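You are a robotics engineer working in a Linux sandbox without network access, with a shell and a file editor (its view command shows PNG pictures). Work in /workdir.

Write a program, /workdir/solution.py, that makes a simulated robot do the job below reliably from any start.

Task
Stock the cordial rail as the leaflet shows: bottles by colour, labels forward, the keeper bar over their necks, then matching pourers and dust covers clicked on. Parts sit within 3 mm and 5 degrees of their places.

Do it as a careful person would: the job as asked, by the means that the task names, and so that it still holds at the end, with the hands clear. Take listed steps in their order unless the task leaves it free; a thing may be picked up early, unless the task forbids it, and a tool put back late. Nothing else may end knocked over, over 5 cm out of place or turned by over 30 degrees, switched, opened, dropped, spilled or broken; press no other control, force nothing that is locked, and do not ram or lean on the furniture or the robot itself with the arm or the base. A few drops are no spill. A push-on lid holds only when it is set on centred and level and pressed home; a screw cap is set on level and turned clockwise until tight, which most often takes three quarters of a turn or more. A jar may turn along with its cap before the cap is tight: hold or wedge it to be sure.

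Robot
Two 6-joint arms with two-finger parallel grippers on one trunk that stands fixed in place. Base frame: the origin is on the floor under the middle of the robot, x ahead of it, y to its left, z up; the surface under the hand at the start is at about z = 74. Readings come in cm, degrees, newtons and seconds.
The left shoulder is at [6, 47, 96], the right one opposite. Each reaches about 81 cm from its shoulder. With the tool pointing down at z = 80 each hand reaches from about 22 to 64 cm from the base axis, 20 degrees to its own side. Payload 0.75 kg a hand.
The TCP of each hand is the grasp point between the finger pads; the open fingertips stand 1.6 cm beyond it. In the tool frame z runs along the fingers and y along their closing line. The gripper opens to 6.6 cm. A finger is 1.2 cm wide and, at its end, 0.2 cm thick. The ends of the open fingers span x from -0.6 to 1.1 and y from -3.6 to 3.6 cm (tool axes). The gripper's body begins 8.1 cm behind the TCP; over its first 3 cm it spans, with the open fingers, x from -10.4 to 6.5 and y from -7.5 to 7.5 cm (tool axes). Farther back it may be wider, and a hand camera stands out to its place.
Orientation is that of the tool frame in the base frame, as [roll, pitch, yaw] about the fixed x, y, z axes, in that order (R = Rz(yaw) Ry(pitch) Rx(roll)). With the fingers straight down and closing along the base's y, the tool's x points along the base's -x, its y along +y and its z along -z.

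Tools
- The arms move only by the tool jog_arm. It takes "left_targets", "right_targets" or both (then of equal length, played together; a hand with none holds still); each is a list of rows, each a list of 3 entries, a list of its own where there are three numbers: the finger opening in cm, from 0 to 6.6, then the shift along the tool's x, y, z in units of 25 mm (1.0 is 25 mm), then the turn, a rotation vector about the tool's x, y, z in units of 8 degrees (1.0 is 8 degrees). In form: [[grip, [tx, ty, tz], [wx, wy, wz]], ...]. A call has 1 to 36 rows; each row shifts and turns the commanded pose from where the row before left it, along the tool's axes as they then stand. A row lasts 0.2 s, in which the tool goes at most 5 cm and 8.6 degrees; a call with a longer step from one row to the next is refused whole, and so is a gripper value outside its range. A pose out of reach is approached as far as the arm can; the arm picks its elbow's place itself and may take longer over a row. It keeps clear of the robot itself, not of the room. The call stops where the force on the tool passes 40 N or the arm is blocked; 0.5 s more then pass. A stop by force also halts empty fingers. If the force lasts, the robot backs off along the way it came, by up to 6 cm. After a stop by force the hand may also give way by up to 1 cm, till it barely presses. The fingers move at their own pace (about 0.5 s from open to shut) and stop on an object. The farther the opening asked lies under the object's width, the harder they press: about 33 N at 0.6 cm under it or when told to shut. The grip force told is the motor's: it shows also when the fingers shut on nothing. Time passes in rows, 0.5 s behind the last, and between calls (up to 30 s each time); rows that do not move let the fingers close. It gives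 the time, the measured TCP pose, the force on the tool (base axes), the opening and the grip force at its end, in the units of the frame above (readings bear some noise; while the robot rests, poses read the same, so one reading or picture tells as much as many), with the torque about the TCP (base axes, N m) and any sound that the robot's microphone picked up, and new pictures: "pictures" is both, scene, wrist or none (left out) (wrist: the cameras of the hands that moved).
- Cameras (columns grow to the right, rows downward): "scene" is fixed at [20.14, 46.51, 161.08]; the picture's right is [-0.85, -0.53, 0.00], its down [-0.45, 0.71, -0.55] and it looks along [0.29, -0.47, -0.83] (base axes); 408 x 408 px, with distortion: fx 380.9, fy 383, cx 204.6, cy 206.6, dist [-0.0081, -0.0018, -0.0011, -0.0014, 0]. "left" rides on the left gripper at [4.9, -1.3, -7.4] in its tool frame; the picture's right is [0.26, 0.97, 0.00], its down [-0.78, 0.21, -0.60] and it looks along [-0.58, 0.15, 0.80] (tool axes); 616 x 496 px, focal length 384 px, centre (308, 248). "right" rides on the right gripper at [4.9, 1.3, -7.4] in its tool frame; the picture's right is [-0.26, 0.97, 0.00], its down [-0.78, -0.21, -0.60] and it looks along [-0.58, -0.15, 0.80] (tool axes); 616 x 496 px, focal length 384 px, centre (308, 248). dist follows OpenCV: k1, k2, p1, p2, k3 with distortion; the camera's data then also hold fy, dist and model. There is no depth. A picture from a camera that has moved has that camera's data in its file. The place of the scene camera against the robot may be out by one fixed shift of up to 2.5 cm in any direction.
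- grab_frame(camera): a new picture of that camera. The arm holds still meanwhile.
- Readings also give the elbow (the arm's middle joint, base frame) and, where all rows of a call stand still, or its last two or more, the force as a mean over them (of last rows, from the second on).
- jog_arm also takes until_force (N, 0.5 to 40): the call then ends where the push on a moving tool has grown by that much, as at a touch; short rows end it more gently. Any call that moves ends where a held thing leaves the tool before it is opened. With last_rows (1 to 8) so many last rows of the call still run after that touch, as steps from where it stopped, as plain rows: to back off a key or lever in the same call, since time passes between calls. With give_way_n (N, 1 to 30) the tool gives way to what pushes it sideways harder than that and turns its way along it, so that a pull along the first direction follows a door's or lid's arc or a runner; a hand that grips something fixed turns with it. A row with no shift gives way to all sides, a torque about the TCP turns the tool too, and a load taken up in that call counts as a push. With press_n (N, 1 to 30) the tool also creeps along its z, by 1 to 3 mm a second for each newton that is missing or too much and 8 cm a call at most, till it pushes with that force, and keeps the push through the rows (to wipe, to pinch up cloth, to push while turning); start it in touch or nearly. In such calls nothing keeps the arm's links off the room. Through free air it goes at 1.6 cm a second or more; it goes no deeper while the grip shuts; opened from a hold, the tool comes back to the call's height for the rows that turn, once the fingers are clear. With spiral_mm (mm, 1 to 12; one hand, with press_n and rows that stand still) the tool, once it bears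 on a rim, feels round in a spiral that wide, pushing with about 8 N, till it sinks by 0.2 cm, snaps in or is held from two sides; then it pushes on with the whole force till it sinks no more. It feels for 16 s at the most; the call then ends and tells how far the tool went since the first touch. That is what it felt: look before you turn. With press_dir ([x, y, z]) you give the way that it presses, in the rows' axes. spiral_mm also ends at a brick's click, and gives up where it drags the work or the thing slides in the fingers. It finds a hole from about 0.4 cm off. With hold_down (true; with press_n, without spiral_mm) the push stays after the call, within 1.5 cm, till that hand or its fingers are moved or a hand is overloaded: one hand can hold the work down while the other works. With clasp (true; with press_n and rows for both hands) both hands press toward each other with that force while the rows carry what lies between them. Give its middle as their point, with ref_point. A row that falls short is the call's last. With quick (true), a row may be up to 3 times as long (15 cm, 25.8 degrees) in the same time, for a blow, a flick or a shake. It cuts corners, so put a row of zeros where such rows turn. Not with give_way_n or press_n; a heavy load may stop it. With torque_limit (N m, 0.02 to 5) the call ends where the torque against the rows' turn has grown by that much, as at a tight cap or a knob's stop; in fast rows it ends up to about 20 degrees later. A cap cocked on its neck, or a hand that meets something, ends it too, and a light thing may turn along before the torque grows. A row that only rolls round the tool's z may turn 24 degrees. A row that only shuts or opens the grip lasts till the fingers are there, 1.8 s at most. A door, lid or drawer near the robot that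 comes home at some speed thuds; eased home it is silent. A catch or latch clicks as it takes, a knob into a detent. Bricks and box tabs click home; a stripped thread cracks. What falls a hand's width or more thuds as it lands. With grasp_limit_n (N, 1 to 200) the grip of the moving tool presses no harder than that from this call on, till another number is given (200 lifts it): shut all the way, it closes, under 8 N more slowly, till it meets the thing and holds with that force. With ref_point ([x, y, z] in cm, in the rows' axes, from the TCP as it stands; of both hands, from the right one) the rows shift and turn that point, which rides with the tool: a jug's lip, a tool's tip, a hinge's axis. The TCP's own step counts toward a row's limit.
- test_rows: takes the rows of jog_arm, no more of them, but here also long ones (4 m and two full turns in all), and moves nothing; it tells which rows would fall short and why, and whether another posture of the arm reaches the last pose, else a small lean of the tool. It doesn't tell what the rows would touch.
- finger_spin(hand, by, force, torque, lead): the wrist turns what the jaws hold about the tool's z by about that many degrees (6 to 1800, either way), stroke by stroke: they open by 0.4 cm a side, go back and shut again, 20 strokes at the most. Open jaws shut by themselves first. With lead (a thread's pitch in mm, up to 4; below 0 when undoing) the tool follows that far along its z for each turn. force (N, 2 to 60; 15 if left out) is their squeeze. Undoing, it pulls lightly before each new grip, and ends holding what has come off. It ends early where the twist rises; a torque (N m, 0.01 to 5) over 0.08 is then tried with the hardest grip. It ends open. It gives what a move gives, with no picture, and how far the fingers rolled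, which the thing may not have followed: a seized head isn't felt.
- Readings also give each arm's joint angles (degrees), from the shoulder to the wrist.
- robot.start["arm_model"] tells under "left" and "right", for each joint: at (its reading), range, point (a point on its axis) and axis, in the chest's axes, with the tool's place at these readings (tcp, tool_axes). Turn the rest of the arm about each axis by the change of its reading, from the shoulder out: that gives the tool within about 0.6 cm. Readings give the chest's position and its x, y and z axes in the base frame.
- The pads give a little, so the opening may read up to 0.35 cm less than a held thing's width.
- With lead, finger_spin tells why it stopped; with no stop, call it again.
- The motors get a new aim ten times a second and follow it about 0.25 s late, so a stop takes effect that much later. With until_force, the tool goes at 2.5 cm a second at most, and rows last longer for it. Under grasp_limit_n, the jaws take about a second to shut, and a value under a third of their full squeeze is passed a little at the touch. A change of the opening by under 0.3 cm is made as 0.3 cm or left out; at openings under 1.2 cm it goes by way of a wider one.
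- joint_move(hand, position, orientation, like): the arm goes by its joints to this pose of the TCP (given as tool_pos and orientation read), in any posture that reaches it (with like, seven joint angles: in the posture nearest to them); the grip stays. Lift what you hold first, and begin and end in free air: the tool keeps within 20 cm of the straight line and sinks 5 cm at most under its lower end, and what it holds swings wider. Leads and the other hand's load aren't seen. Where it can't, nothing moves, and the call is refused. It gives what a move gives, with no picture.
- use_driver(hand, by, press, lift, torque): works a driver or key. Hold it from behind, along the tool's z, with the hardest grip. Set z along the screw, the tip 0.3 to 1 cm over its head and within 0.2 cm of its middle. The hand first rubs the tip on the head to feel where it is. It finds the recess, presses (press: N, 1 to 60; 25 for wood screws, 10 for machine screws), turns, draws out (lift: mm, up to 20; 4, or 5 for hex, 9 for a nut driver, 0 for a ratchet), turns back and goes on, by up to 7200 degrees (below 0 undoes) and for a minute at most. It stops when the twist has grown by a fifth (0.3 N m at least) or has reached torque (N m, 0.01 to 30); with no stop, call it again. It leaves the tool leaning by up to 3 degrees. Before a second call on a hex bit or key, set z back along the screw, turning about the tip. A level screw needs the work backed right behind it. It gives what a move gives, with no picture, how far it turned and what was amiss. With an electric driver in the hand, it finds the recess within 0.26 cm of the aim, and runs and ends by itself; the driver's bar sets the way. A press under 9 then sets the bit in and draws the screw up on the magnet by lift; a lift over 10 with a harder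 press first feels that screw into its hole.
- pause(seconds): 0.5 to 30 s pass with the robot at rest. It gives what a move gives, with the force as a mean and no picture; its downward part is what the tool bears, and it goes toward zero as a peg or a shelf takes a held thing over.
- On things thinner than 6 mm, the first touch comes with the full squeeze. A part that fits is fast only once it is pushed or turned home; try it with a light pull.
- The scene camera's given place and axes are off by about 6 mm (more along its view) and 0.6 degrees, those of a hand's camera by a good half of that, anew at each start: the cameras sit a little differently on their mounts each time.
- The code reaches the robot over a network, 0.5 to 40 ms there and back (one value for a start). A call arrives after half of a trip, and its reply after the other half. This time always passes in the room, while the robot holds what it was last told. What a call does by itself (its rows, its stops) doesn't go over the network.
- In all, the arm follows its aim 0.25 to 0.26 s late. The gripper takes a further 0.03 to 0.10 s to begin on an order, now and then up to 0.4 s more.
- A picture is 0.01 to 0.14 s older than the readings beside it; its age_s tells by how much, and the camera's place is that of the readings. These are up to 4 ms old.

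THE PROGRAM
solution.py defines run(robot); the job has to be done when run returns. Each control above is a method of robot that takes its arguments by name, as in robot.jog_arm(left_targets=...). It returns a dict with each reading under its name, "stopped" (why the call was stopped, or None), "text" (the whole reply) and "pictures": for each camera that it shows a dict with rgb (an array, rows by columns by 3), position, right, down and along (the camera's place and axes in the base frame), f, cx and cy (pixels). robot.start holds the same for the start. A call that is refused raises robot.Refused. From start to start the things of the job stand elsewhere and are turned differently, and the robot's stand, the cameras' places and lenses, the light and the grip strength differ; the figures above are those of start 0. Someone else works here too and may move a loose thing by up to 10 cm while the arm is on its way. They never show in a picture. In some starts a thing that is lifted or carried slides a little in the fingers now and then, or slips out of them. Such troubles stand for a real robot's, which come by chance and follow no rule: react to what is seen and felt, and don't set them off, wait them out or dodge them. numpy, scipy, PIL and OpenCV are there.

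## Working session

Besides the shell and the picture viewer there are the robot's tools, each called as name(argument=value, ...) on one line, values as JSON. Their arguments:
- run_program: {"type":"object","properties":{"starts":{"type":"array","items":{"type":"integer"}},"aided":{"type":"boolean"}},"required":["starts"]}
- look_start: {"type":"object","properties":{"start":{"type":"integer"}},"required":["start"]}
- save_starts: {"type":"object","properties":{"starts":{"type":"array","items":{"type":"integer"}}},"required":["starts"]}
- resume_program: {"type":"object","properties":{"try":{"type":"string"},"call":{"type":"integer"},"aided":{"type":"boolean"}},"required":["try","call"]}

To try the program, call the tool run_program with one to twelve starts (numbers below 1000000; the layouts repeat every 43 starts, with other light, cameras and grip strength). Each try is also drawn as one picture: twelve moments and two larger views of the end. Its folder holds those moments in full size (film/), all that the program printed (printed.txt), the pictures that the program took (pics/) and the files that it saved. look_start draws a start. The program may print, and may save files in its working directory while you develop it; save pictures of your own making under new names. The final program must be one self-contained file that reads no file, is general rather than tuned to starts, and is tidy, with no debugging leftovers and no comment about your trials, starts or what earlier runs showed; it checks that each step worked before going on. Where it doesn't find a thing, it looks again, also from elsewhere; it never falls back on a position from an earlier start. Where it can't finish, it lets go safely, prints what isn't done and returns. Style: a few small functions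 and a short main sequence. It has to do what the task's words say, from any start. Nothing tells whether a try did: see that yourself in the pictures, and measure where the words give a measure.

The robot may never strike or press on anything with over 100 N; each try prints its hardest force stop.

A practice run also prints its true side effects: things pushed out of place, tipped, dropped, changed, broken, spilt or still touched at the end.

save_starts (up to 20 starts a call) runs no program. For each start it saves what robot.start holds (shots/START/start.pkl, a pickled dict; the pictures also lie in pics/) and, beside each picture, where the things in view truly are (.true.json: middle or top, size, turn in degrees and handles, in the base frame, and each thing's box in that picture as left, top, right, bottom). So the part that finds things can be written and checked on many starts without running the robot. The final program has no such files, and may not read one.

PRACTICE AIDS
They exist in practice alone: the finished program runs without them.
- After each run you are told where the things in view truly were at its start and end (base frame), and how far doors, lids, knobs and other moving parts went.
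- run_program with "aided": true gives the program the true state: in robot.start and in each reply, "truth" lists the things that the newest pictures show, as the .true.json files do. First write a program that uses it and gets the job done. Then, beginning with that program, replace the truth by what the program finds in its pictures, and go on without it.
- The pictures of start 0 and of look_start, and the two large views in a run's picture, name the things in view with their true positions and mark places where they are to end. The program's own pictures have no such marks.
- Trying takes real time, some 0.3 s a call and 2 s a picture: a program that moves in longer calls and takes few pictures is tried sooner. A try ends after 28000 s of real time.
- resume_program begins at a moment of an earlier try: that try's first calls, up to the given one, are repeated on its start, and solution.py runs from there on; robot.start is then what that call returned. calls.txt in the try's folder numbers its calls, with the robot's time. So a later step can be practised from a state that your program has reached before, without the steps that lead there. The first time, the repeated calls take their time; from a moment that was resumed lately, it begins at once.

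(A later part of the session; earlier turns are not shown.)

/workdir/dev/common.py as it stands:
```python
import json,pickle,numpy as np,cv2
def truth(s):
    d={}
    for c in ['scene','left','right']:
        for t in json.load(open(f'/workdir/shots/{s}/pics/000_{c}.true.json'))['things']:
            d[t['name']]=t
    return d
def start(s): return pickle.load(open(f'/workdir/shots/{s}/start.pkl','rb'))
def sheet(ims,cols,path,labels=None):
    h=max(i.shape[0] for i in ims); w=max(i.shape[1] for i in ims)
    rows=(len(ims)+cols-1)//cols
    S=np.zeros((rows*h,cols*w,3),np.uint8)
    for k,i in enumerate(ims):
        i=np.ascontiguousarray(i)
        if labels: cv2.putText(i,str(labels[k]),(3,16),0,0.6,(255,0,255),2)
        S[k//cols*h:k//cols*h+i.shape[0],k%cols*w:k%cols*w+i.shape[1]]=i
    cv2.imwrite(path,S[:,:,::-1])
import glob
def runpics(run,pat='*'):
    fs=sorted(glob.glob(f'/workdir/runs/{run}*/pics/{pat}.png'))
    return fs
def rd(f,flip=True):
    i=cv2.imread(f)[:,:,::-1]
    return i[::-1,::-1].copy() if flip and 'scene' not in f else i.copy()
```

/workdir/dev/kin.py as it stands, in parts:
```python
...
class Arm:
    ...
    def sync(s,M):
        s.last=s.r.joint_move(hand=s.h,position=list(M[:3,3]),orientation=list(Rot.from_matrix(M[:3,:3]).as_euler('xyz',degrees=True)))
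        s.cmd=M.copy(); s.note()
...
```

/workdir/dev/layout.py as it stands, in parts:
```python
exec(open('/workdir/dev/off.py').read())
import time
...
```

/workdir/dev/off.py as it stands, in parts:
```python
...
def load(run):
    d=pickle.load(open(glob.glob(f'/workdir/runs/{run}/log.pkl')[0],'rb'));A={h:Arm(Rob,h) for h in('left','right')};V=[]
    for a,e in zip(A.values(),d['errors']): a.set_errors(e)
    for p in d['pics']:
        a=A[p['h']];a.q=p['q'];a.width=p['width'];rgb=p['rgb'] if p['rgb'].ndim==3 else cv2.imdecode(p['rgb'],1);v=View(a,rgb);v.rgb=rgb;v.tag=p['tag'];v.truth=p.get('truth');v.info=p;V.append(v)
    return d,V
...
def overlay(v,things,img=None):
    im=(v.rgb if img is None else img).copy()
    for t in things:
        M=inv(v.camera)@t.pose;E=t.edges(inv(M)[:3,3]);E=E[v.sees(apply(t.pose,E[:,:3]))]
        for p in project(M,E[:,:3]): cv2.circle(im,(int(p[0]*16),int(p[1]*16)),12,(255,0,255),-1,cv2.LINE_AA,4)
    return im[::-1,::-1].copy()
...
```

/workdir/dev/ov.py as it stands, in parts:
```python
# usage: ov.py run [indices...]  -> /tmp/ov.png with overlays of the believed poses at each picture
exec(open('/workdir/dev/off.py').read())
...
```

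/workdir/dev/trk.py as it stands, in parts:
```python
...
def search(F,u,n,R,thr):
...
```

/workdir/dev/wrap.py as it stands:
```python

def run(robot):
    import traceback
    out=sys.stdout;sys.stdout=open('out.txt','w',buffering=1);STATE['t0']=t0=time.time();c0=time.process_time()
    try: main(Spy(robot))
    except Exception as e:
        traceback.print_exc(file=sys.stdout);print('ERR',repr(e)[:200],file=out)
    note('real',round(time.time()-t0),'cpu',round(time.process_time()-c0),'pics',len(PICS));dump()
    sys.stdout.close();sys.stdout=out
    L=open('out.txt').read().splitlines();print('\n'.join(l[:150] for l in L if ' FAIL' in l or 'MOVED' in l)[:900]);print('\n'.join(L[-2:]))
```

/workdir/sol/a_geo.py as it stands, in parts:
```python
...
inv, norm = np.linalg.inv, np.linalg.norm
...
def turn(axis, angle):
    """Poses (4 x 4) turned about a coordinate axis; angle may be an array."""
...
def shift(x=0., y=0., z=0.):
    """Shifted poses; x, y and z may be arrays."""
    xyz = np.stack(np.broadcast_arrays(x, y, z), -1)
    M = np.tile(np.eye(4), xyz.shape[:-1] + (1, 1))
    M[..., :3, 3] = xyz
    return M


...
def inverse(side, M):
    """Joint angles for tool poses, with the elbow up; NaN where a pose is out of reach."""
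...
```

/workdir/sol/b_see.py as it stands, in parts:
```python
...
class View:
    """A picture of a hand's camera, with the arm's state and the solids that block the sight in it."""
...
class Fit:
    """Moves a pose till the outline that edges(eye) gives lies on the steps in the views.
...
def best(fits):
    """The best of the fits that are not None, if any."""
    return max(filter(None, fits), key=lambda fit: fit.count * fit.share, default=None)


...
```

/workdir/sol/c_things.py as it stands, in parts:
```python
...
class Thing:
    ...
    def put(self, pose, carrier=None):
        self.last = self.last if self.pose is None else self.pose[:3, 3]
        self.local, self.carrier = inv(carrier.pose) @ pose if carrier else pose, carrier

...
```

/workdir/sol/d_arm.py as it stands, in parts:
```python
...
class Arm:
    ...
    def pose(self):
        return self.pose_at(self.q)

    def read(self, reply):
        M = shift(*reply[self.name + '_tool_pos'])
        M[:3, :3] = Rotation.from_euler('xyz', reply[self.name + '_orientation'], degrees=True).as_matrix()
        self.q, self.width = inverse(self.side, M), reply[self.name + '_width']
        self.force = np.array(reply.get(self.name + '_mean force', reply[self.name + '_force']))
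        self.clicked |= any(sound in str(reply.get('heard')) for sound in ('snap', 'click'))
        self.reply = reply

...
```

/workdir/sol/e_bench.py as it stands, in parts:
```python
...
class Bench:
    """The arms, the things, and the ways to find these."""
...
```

View /tmp/a.png

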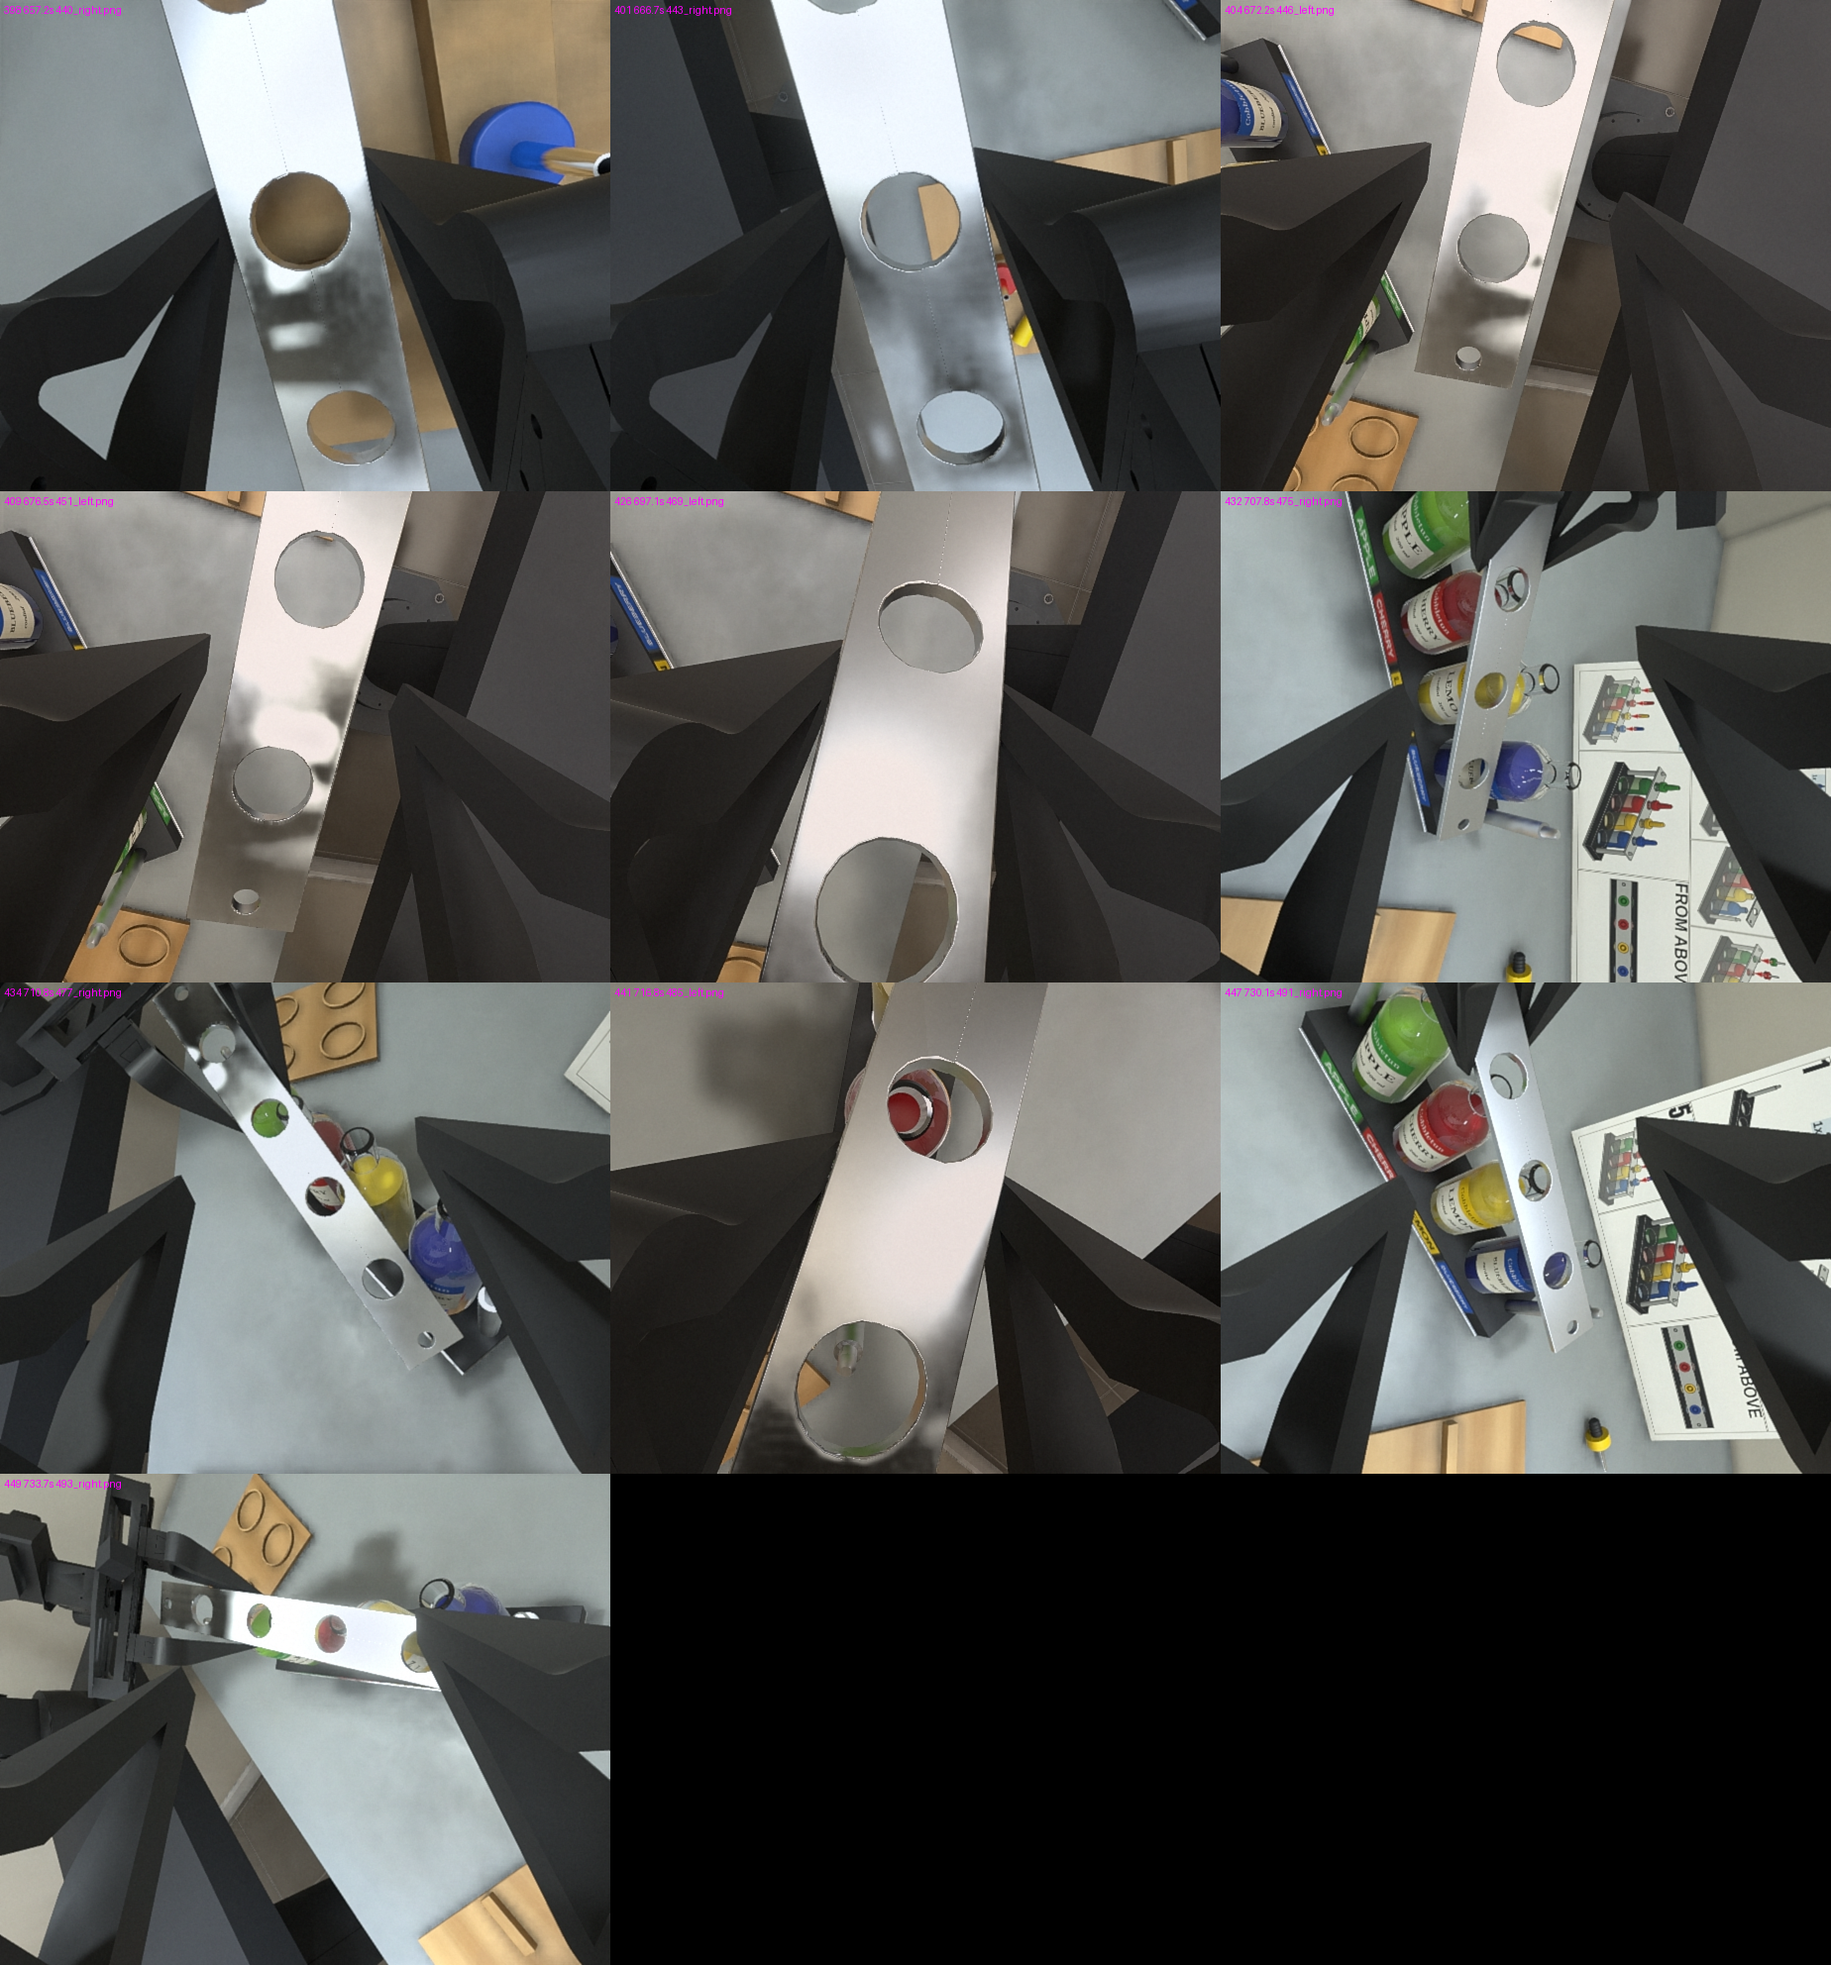

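```bash
cd /workdir && cat > dev/drift.py <<'E'
import glob,pickle,sys,numpy as np
wrap=lambda a:(a+180)%360-180
for p in sorted(sum((glob.glob(f'/workdir/runs/{r}_start*') for r in sys.argv[1:]),[])):
    try: d=pickle.load(open(p+'/log.pkl','rb'))
    except Exception as e: continue
    stage={}
    last={}
    for i,x in enumerate(d['pics']):
        c=lambda n:x['things'][n][1]
        s=0 if not all(c(k+' bottle')=='rail' for k in('green','red','yellow','blue')) else 1 if c('keeper bar') is None and 2 not in stage else 2 if all(c(k+' pourer') is None for k in('green','red','yellow','blue')) else 3 if all(c(k+' dust cover') is None for k in('green','red','yellow','blue')) else 4
        for k,v in (x['truth'] or {}).items(): last[k]=v
        if s and 'cordial rail' in last: stage[s]=[round(wrap(last[k+' cordial bottle']['yaw']-last['cordial rail']['yaw']),1) for k in('apple','cherry','lemon','blueberry')]
    print(p[-11:],*[f'{s}:'+' '.join(f'{v:5.1f}' for v in stage[s])+'  ' for s in sorted(stage)])
E
python3 dev/drift.py 038 040 042; cat dev/mk.sh dev/lg.sh; ls dev
```

```text
038_start11 1:  1.0  -2.0   2.0  -2.0   2:  1.0  -2.0   1.0  -2.0   3:  1.0  -2.0   2.0  -2.0   4:  1.0  -2.0   1.0  -1.0  
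038_start12 1: -2.0  -1.0   0.0  -1.0   2: -2.0  -1.0   0.0  -1.0   3: -2.0  -1.0   0.0  -1.0   4: -2.0  -1.0   0.0  -1.0  
038_start14 1:  0.0   1.0   0.0   1.0   2:  0.0   1.0   1.0   1.0   3:  0.0   1.0   1.0   1.0   4:  0.0   1.0   1.0   1.0  
038_start15 1: -1.0   1.0   1.0   0.0   2: -1.0   1.0   1.0   0.0   3: -1.0   1.0   1.0   1.0   4: -1.0   1.0   1.0   1.0  
038_start16 1: -2.0  -2.0  -2.0  -3.0   2: -2.0  -2.0  -2.0  -2.0   3: -2.0  -2.0  -1.0  -3.0   4: -2.0  -2.0  -1.0  -3.0  
038_start17 1:  0.0   2.0   1.0  -1.0   2:  0.0   2.0   1.0  -1.0   3:  0.0   2.0   1.0  -1.0   4:  0.0   2.0   1.0  -1.0  
038_start18 1: -1.0   0.0  -1.0  -1.0   2: -1.0   0.0  -1.0  -1.0   3: -1.0   1.0  -1.0  -1.0   4: -1.0   1.0  -1.0  -1.0  
038_start19 1:  1.0   3.0   2.0   0.0   2:  1.0   3.0   2.0   0.0   3:  1.0   3.0   3.0  -1.0   4:  0.0   2.0   3.0  -1.0  
038_start20 1: -1.0   0.0  -1.0   1.0   2: -1.0   0.0  -1.0   1.0   3: -1.0   0.0  -1.0   1.0   4: -1.0   0.0   0.0   1.0  
038_start21 1:  0.0   2.0  -1.0   2.0   2:  0.0   2.0  -1.0   2.0   3:  0.0   2.0  -1.0   2.0   4:  0.0   2.0  -1.0   2.0  
038_start22 1:  1.0   1.0   1.0  -1.0   2:  1.0   1.0   1.0  -1.0   3:  1.0   1.0   1.0  -1.0   4:  1.0   1.0   1.0  -1.0  
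038_start23 1:  1.0   0.0   0.0   2.0   2:  1.0   0.0   0.0   2.0   3:  1.0   0.0   0.0   1.0   4:  1.0   0.0   0.0   1.0  
040_start25 1:  1.0   0.0   0.0   0.0   2:  1.0   0.0   0.0   0.0   3:  1.0   0.0   0.0   0.0   4:  1.0   0.0   0.0   0.0  
040_start26 1:  0.0   0.0   1.0   0.0   2:  0.0   0.0   1.0   0.0   3: -1.0   0.0   1.0   0.0   4: -1.0   0.0   2.0   0.0  
040_start27 1:  0.0   2.0   0.0  -2.0   2:  0.0   2.0   0.0  -2.0   3: -1.0   2.0  -1.0  -1.0   4:  0.0   2.0  -1.0  -1.0  
040_start28 1:  1.0  -1.0   1.0   1.0   2:  1.0  -1.0   1.0   1.0   3:  1.0  -1.0   1.0   2.0   4:  0.0  -1.0   1.0   2.0  
040_start29 1:  1.0   1.0   5.0   0.0   2:  1.0   1.0   5.0   0.0   3:  1.0   1.0   5.0  -1.0   4:  1.0   0.0   5.0  -1.0  
040_start30 1:  0.0   0.0   0.0   0.0   2:  0.0   0.0   0.0   0.0   3:  1.0  -1.0  -1.0   0.0   4:  1.0  -1.0   0.0   0.0  
040_start31 1:  1.0   1.0   2.0  -2.0   2:  1.0   1.0   2.0  -2.0   3:  1.0   1.0   2.0  -2.0   4:  1.0   1.0   2.0  -2.0  
040_start32 1: -1.0  -1.0   0.0   1.0   2: -1.0  -1.0   0.0   1.0   3: -1.0  -2.0   0.0   1.0   4: -1.0  -2.0   0.0   1.0  
040_start33 1:  0.0  -1.0   0.0   0.0   2:  0.0  -1.0   0.0   0.0   3:  0.0  -1.0   0.0   0.0   4:  0.0  -1.0   0.0   0.0  
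040_start34 1:  1.0   0.0  -2.0   1.0   2:  1.0   0.0  -2.0   1.0   3:  2.0   1.0  -2.0   0.0   4:  2.0   0.0  -2.0   0.0  
040_start35 1:  0.0   1.0   0.0   4.0   2:  0.0   1.0   0.0   4.0  
040_start36 1:  1.0  -2.0  -1.0   2.0   2:  1.0  -1.0  -1.0   2.0   3:  1.0  -1.0   0.0   2.0   4:  1.0  -1.0   0.0   2.0  
042_start37 1:  2.0   1.0  -1.0   3.0   2:  2.0   1.0  -1.0   3.0   3:  2.0   1.0  -1.0   3.0   4:  2.0   1.0  -1.0   3.0  
042_start38 1: -1.0   0.0   1.0   0.0   2: -1.0   0.0   1.0   0.0   3: -1.0   0.0   0.0   0.0   4: -1.0  -1.0   1.0   0.0  
042_start39 1:  0.0   2.0   0.0   2.0   2:  0.0   2.0   0.0   2.0  
042_start40 1:  2.0   0.0   1.0   2.0   2:  2.0   0.0   1.0   2.0   3:  2.0   0.0   1.0   2.0   4:  2.0   0.0   1.0   2.0  
042_start41 1:  0.0   1.0  -1.0   0.0   2:  0.0   1.0  -1.0   0.0   3:  0.0   0.0  -2.0   0.0   4:  0.0   1.0  -1.0   0.0  
042_start42 1:  0.0   2.0   1.0   2.0   2:  0.0   2.0   1.0   2.0   3:  1.0   2.0   0.0   2.0   4:  1.0   2.0   0.0   2.0  
042_start43 1:  0.0  -1.0   3.0   1.0   2:  0.0  -1.0   3.0   1.0   3:  0.0  -1.0   3.0   1.0   4:  0.0  -1.0   2.0   1.0  
042_start46 1:  1.0   1.0  -1.0   0.0   2:  1.0   1.0  -1.0   0.0   3:  1.0   1.0  -1.0   1.0   4:  1.0   1.0  -1.0   1.0  
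042_start52 1: -1.0   1.0   0.0   3.0   2: -1.0   1.0   0.0   3.0   3: -1.0   1.0   0.0   3.0   4: -1.0   2.0   0.0   3.0  
042_start72 1: -1.0   0.0   2.0   0.0   2: -1.0   0.0   2.0   0.0   3:  0.0   0.0   2.0   0.0   4: -1.0   0.0   2.0   0.0  
042_start77 1:  2.0   0.0   0.0  -1.0   2:  2.0   0.0   0.0  -1.0   3:  2.0   0.0   0.0  -1.0   4:  2.0   0.0   1.0  -1.0  
042_start78 1:  0.0  -1.0   0.0   0.0   2:  0.0  -1.0   0.0   0.0   3:  0.0  -1.0   0.0   0.0   4: -1.0  -1.0   0.0   0.0  
#!/bin/bash
cd /workdir; cat sol/[a-y]_*.py dev/log.py "$@" dev/wrap.py > solution.py; python3 -m py_compile solution.py
#!/bin/bash
# lg.sh run from to [v]: log lines between two call numbers
awk -v a=$2 -v b=$3 -F'[][]' '/^\[/{n=$2} n>=a&&n<=b' /workdir/runs/$1/out.txt | grep -v 'SNAP\|^seat:\|DONE recover\|DONE release' | if [ "$4" = v ]; then cat; elif [ "$4" = q ]; then grep -v '^\[[0-9]*\]   '; else grep -v '^\[[0-9]*\]      ' | awk '!(/ fit /&&/move \[ ?-?0\.(0[0-9]?)? +-?0\.(0[0-9]?)? +-?0\.(0[0-9]?)? *\]/)'; fi | sed 's/  */ /g; s/\[ /[/g; s/ \]/]/g' | cut -c1-${W:-190}
aimev.py
an1.py
cal1.py
cal2.py
cal3.py
cal4.py
cal5.py
cal6.py
cal7.py
calls.py
common.py
drift.py
ex_base.py
fin.py
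final.sh
fing.py
fr.py
fr2.py
fr3.py
hist.py
kin.py
lab.py
labds.py
layout.py
lg.sh
log.py
mk.sh
mock.py
mv.py
off.py
old
ov.py
prof.py
seatlog.py
sheet.py
st.py
sub.py
t_b1.py
t_b2.py
t_body.py
t_c1.py
t_c2.py
t_c3.py
t_cal.py
t_d1.py
t_e1.py
t_full.py
t_give.py
t_insp.py
t_l1.py
t_res.py
t_servo.py
t_servo2.py
t_servo3.py
t_survey.py
trace.py
trk.py
wrap.py
yaw.py
```

```bash
cd /workdir && cat > /tmp/barfit.py <<'E'
exec(open('/workdir/dev/off.py').read())
import json
from PIL import Image
ims=[]
for name,w in (('440_right',3.8),('443_right',3.8),('446_left',5.4),('451_left',5.4),('469_left',3.8),('485_left',3.8),('500_left',3.8)):
    f=f'/workdir/runs/044_start101/pics/{name}.png'
    b=Bench(Rob);j=json.load(open(f[:-3]+'json'));arm=b.left if 'left' in name else b.right
    C=shift(*j['position']);C[:3,:3]=Rotation.from_matrix(np.c_[j['right'],j['down'],j['along']]).as_matrix()
    arm.q=inverse(arm.side,C@inv(arm.mount));arm.width=w
    v=View(arm,np.array(Image.open(f).convert('RGB')));v.rgb=np.array(Image.open(f).convert('RGB'))
    fits=[]
    for lean in range(-70,71,10):
      for x in np.arange(-8,8.1,1.):
        G=shift(x,0,.25)@turn(1,180-lean)@shift(-.3,0,-.6+(-2.7 if w>4 else 0))
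        fits.append(Fit([v],b.bar.edges,arm.pose@inv(G),[3,6,3,.6,.4,.6],22,(),arm.pose))
    fit=best(fits);L=inv(arm.pose)@fit.pose;G=inv(L)
    print(name,fit.count,round(fit.share,2),'tool z in world',arm.pose[:3,2],'bar x in tool',L[:3,0],'lean',np.degrees(np.arctan2(G[0,2],-G[2,2])).round(1),'pads at',(G@shift(.3,0,.6))[:3,3],'bar x world',fit.pose[:3,0],'pos',fit.pose[:3,3])
    b.bar.put(fit.pose);ims.append(overlay(v,[b.bar]))
sheet(ims,4,'/tmp/ov.png')
E
python3 /tmp/barfit.py
```

```text
440_right 75 0.93 tool z in world [ 0.31 -0.04 -0.95] bar x in tool [-0.92  0.   -0.39] lean -23.2 pads at [2.69 0.22 0.8 ] bar x world [-0.99  0.08  0.09] pos [ 45.47 -11.56  78.41]
443_right 76 0.93 tool z in world [-0.06  0.39 -0.92] bar x in tool [-0.92  0.   -0.39] lean -23.2 pads at [2.69 0.24 0.8 ] bar x world [-0.   -1.    0.01] pos [33.31 -3.91 98.86]
446_left 60 0.69 tool z in world [-0.05 -0.41 -0.91] bar x in tool [-0.92 -0.   -0.38] lean -22.5 pads at [8.03 0.28 2.96] bar x world [ 0.    1.   -0.03] pos [ 32.98  -3.93 101.66]
451_left 86 0.95 tool z in world [-0.08 -0.4  -0.91] bar x in tool [-0.92  0.   -0.38] lean -22.6 pads at [6.06 0.18 2.78] bar x world [ 0.    1.   -0.02] pos [33.16 -2.96 99.93]
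469_left 48 0.94 tool z in world [-0.1  -0.39 -0.91] bar x in tool [-0.54  0.   -0.84] lean -57.3 pads at [ 4.63  0.09 -0.24] bar x world [0.06 0.83 0.56] pos [33.09 -2.1  96.9 ]
485_left 49 0.88 tool z in world [ 0.16 -0.36 -0.92] bar x in tool [-0.67 -0.09 -0.74] lean -47.9 pads at [-7.59  0.17 -0.29] bar x world [-0.4   0.82  0.42] pos [43.28 23.35 96.9 ]
500_left 48 0.87 tool z in world [ 0.28 -0.48 -0.83] bar x in tool [-0.66 -0.07 -0.75] lean -48.2 pads at [-7.65  0.18 -0.31] bar x world [-0.49  0.83  0.24] pos [44.08 25.26 96.48]
```

```bash
cd /workdir && for d in runs/038_start* runs/040_start* runs/042_start*; do [ -f $d/out.txt ] || continue; echo "${d: -11} $(grep 'ROUTE keeper' $d/out.txt | sed 's/  */ /g; s/.*ROUTE keeper bar//; s/cam [a-z]* //g; s/cpu.*//' | tr '\n' '|' | cut -c1-210) $(grep 'fit keeper bar' $d/out.txt | python3 -c "
import sys,re
o=[]
for l in sys.stdin:
    m=re.search(r'turn \[([^\]]*)\]',l)
    if m:
        v=[float(x) for x in m.group(1).split()];n=sum(x*x for x in v)**.5
        if 3.5<n<170:o.append(str(round(n)))
    elif 'NONE' in l:o.append('NONE')
print('TURNS',' '.join(o))")"; done
```

```text
038_start11  3.5 right w 3.8 5.4 5.4 tilt 33 at [-1.54 0. 0.92] -> tilt 33 at [-1.54 0. 0.92] | TURNS 4
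038_start12  4.8 right w 3.8 5.4 5.4 tilt 45 at [-2.86 0. 0.46] -> tilt 45 at [-2.86 0. 0.46] | TURNS 6
038_start14  4.7 right w 3.8 5.4 5.4 tilt 39 at [-3.97 -0. 0.53] -> tilt 39 at [-3.97 -0. 0.53] | 3.4 right w 3.8 0.0 5.4 tilt 40 at [-3.84 -0.09 0.51] -> tilt 39 at [-3.84 -0.09 0.51] | TURNS 
038_start15  6.2 right w 3.8 5.4 5.0 tilt 24 at [-4.49 -0. 0.68] -> tilt 20 at [ 5.6 -0. 0.71] PASSED | TURNS 4
038_start16  9.7 right w 3.8 5.4 5.0 tilt 9 at [-4.09 -0. 0.89] -> tilt 32 at [ 7.59 -0. 0.92] PASSED | 4.5 left w 3.8 0.0 5.4 tilt 34 at [ 7.42 -0.04 0.91] -> tilt 34 at [ 7.42 -0.04 0.91] | TURNS 4
038_start17  6.6 right w 3.8 5.4 5.0 tilt 16 at [-3.03 -0. 0.75] -> tilt 33 at [ 5.01 -0. 0.92] PASSED | TURNS 
038_start18  6.1 right w 3.8 5.4 5.0 tilt 12 at [-3.75 -0. 0.77] -> tilt 39 at [ 3.02 -0. 0.52] PASSED | TURNS 
038_start19  7.1 right w 3.8 5.4 5.0 tilt 0 at [-4.54 -0. 0.85] -> tilt 46 at [3.26 0. 0.45] PASSED | TURNS 5
038_start20  5.6 right w 3.8 5.4 5.0 tilt 26 at [-3.1 0. 0.92] -> tilt 37 at [ 1.43 -0. 0.55] PASSED | TURNS 
038_start21  8.2 right w 3.8 5.4 5.0 tilt 3 at [-2.81 -0. 0.84] -> tilt 31 at [ 6.65 -0. 0.92] PASSED | TURNS 4
038_start22  6.9 right w 3.8 5.4 5.0 tilt 15 at [ 0.67 -0. 0.75] -> tilt 45 at [6.08 0. 0.47] PASSED | TURNS 
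038_start23  6.6 right w 3.8 5.4 5.0 tilt 13 at [-2.04 -0. 0.77] -> tilt 37 at [5.27 0. 0.55] PASSED | TURNS 
040_start25  7.2 right w 3.8 5.4 5.0 tilt 27 at [-1.01 -0. 0.66] -> tilt 30 at [ 4.94 -0. 0.92] PASSED | TURNS 
040_start26  4.4 left w 3.8 5.4 5.4 tilt 19 at [-4.34 0. 0.91] -> tilt 19 at [-4.34 0. 0.91] | 4.1 left w 3.8 5.4 5.4 tilt 25 at [-1.46 0. 0.92] -> tilt 25 at [-1.46 0. 0.92] | TURNS NONE
040_start27  5.8 right w 3.8 5.4 5.0 tilt 39 at [-1.18 0. 0.91] -> tilt 26 at [ 2.46 -0. 0.66] PASSED | TURNS 5 4
040_start28  4.8 right w 3.8 5.4 5.4 tilt 34 at [-4.38 0. 0.92] -> tilt 34 at [-4.38 0. 0.92] | TURNS 
040_start29  3.2 right w 3.8 5.4 5.4 tilt 37 at [-1.52 -0. 0.55] -> tilt 37 at [-1.52 -0. 0.55] | TURNS 
040_start30  4.8 right w 3.8 5.4 5.4 tilt 44 at [-2.45 -0. 0.48] -> tilt 44 at [-2.45 -0. 0.48] | TURNS 4
040_start31  6.9 right w 3.8 5.4 5.0 tilt 5 at [-2.46 -0. 0.82] -> tilt 36 at [6.75 0. 0.56] PASSED | TURNS 
040_start32  4.0 right w 3.8 5.4 5.4 tilt 36 at [-1.8 0. 0.91] -> tilt 36 at [-1.8 0. 0.91] | TURNS 
040_start33  2.5 right w 3.8 5.4 5.4 tilt 21 at [ 0.84 -0. 0.92] -> tilt 22 at [ 0.84 -0. 0.92] | TURNS 
040_start34  5.9 right w 3.8 5.4 5.0 tilt 16 at [-4.47 -0. 0.75] -> tilt 36 at [ 2.29 -0. 0.56] PASSED | TURNS 
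040_start35  5.0 right w 3.8 5.4 5.4 tilt 44 at [-2.31 -0. 0.48] -> tilt 44 at [-2.31 -0. 0.48] | TURNS 
040_start36  6.6 right w 3.8 5.4 5.0 tilt 5 at [-1.98 -0. 0.82] -> tilt 41 at [ 5.58 -0. 0.5 ] PASSED | TURNS 10 7
042_start37  5.2 left w 3.8 5.4 5.4 tilt 39 at [-2.47 0. 0.53] -> tilt 38 at [-2.47 0. 0.53] | TURNS 
042_start38  5.3 right w 3.8 5.4 5.0 tilt 36 at [-3.71 -0. 0.56] -> tilt 31 at [ 2.09 -0. 0.61] PASSED | TURNS 
042_start39  5.7 right w 3.8 5.4 5.0 tilt 32 at [-3.23 -0. 0.6 ] -> tilt 34 at [ 1.87 -0. 0.58] PASSED | 6.5 right w 3.8 5.4 5.0 tilt 27 at [-4.45 -0. 0.65] -> tilt 30 at [ 2.07 -0. 0.62] PASSED | TURNS NONE
042_start40  6.6 right w 3.8 5.4 5.4 tilt 44 at [-4.09 -0. 0.47] -> tilt 44 at [-4.09 -0. 0.47] | TURNS 
042_start41  3.8 right w 3.8 5.4 5.4 tilt 43 at [-2.51 -0. 0.49] -> tilt 43 at [-2.51 -0. 0.49] | TURNS 10
042_start42  3.9 right w 3.8 5.4 5.4 tilt 11 at [-4.4 0. 0.78] -> tilt 11 at [-4.4 0. 0.78] | TURNS 
042_start43  4.1 right w 3.8 5.4 5.4 tilt 36 at [-1.23 -0. 0.56] -> tilt 36 at [-1.23 -0. 0.56] | TURNS 
042_start46  5.5 right w 3.8 5.4 5.4 tilt 45 at [-2.17 0. 0.47] -> tilt 45 at [-2.17 0. 0.47] | TURNS 
042_start52  3.6 right w 3.8 5.4 5.4 tilt 33 at [-1.74 0. 0.92] -> tilt 32 at [-1.74 0. 0.92] | TURNS 
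042_start72  7.0 right w 3.8 5.4 5.0 tilt 12 at [-8.04 -0. 0.77] -> tilt 22 at [1.55 0. 0.69] PASSED | TURNS 12 5
042_start77  6.0 right w 3.8 5.4 5.0 tilt 25 at [-2.01 -0. 0.67] -> tilt 31 at [ 4.17 -0. 0.92] PASSED | TURNS 
042_start78  5.5 right w 3.8 5.4 5.4 tilt 45 at [-2.41 0. 0.46] -> tilt 45 at [-2.41 0. 0.46] | TURNS 
```

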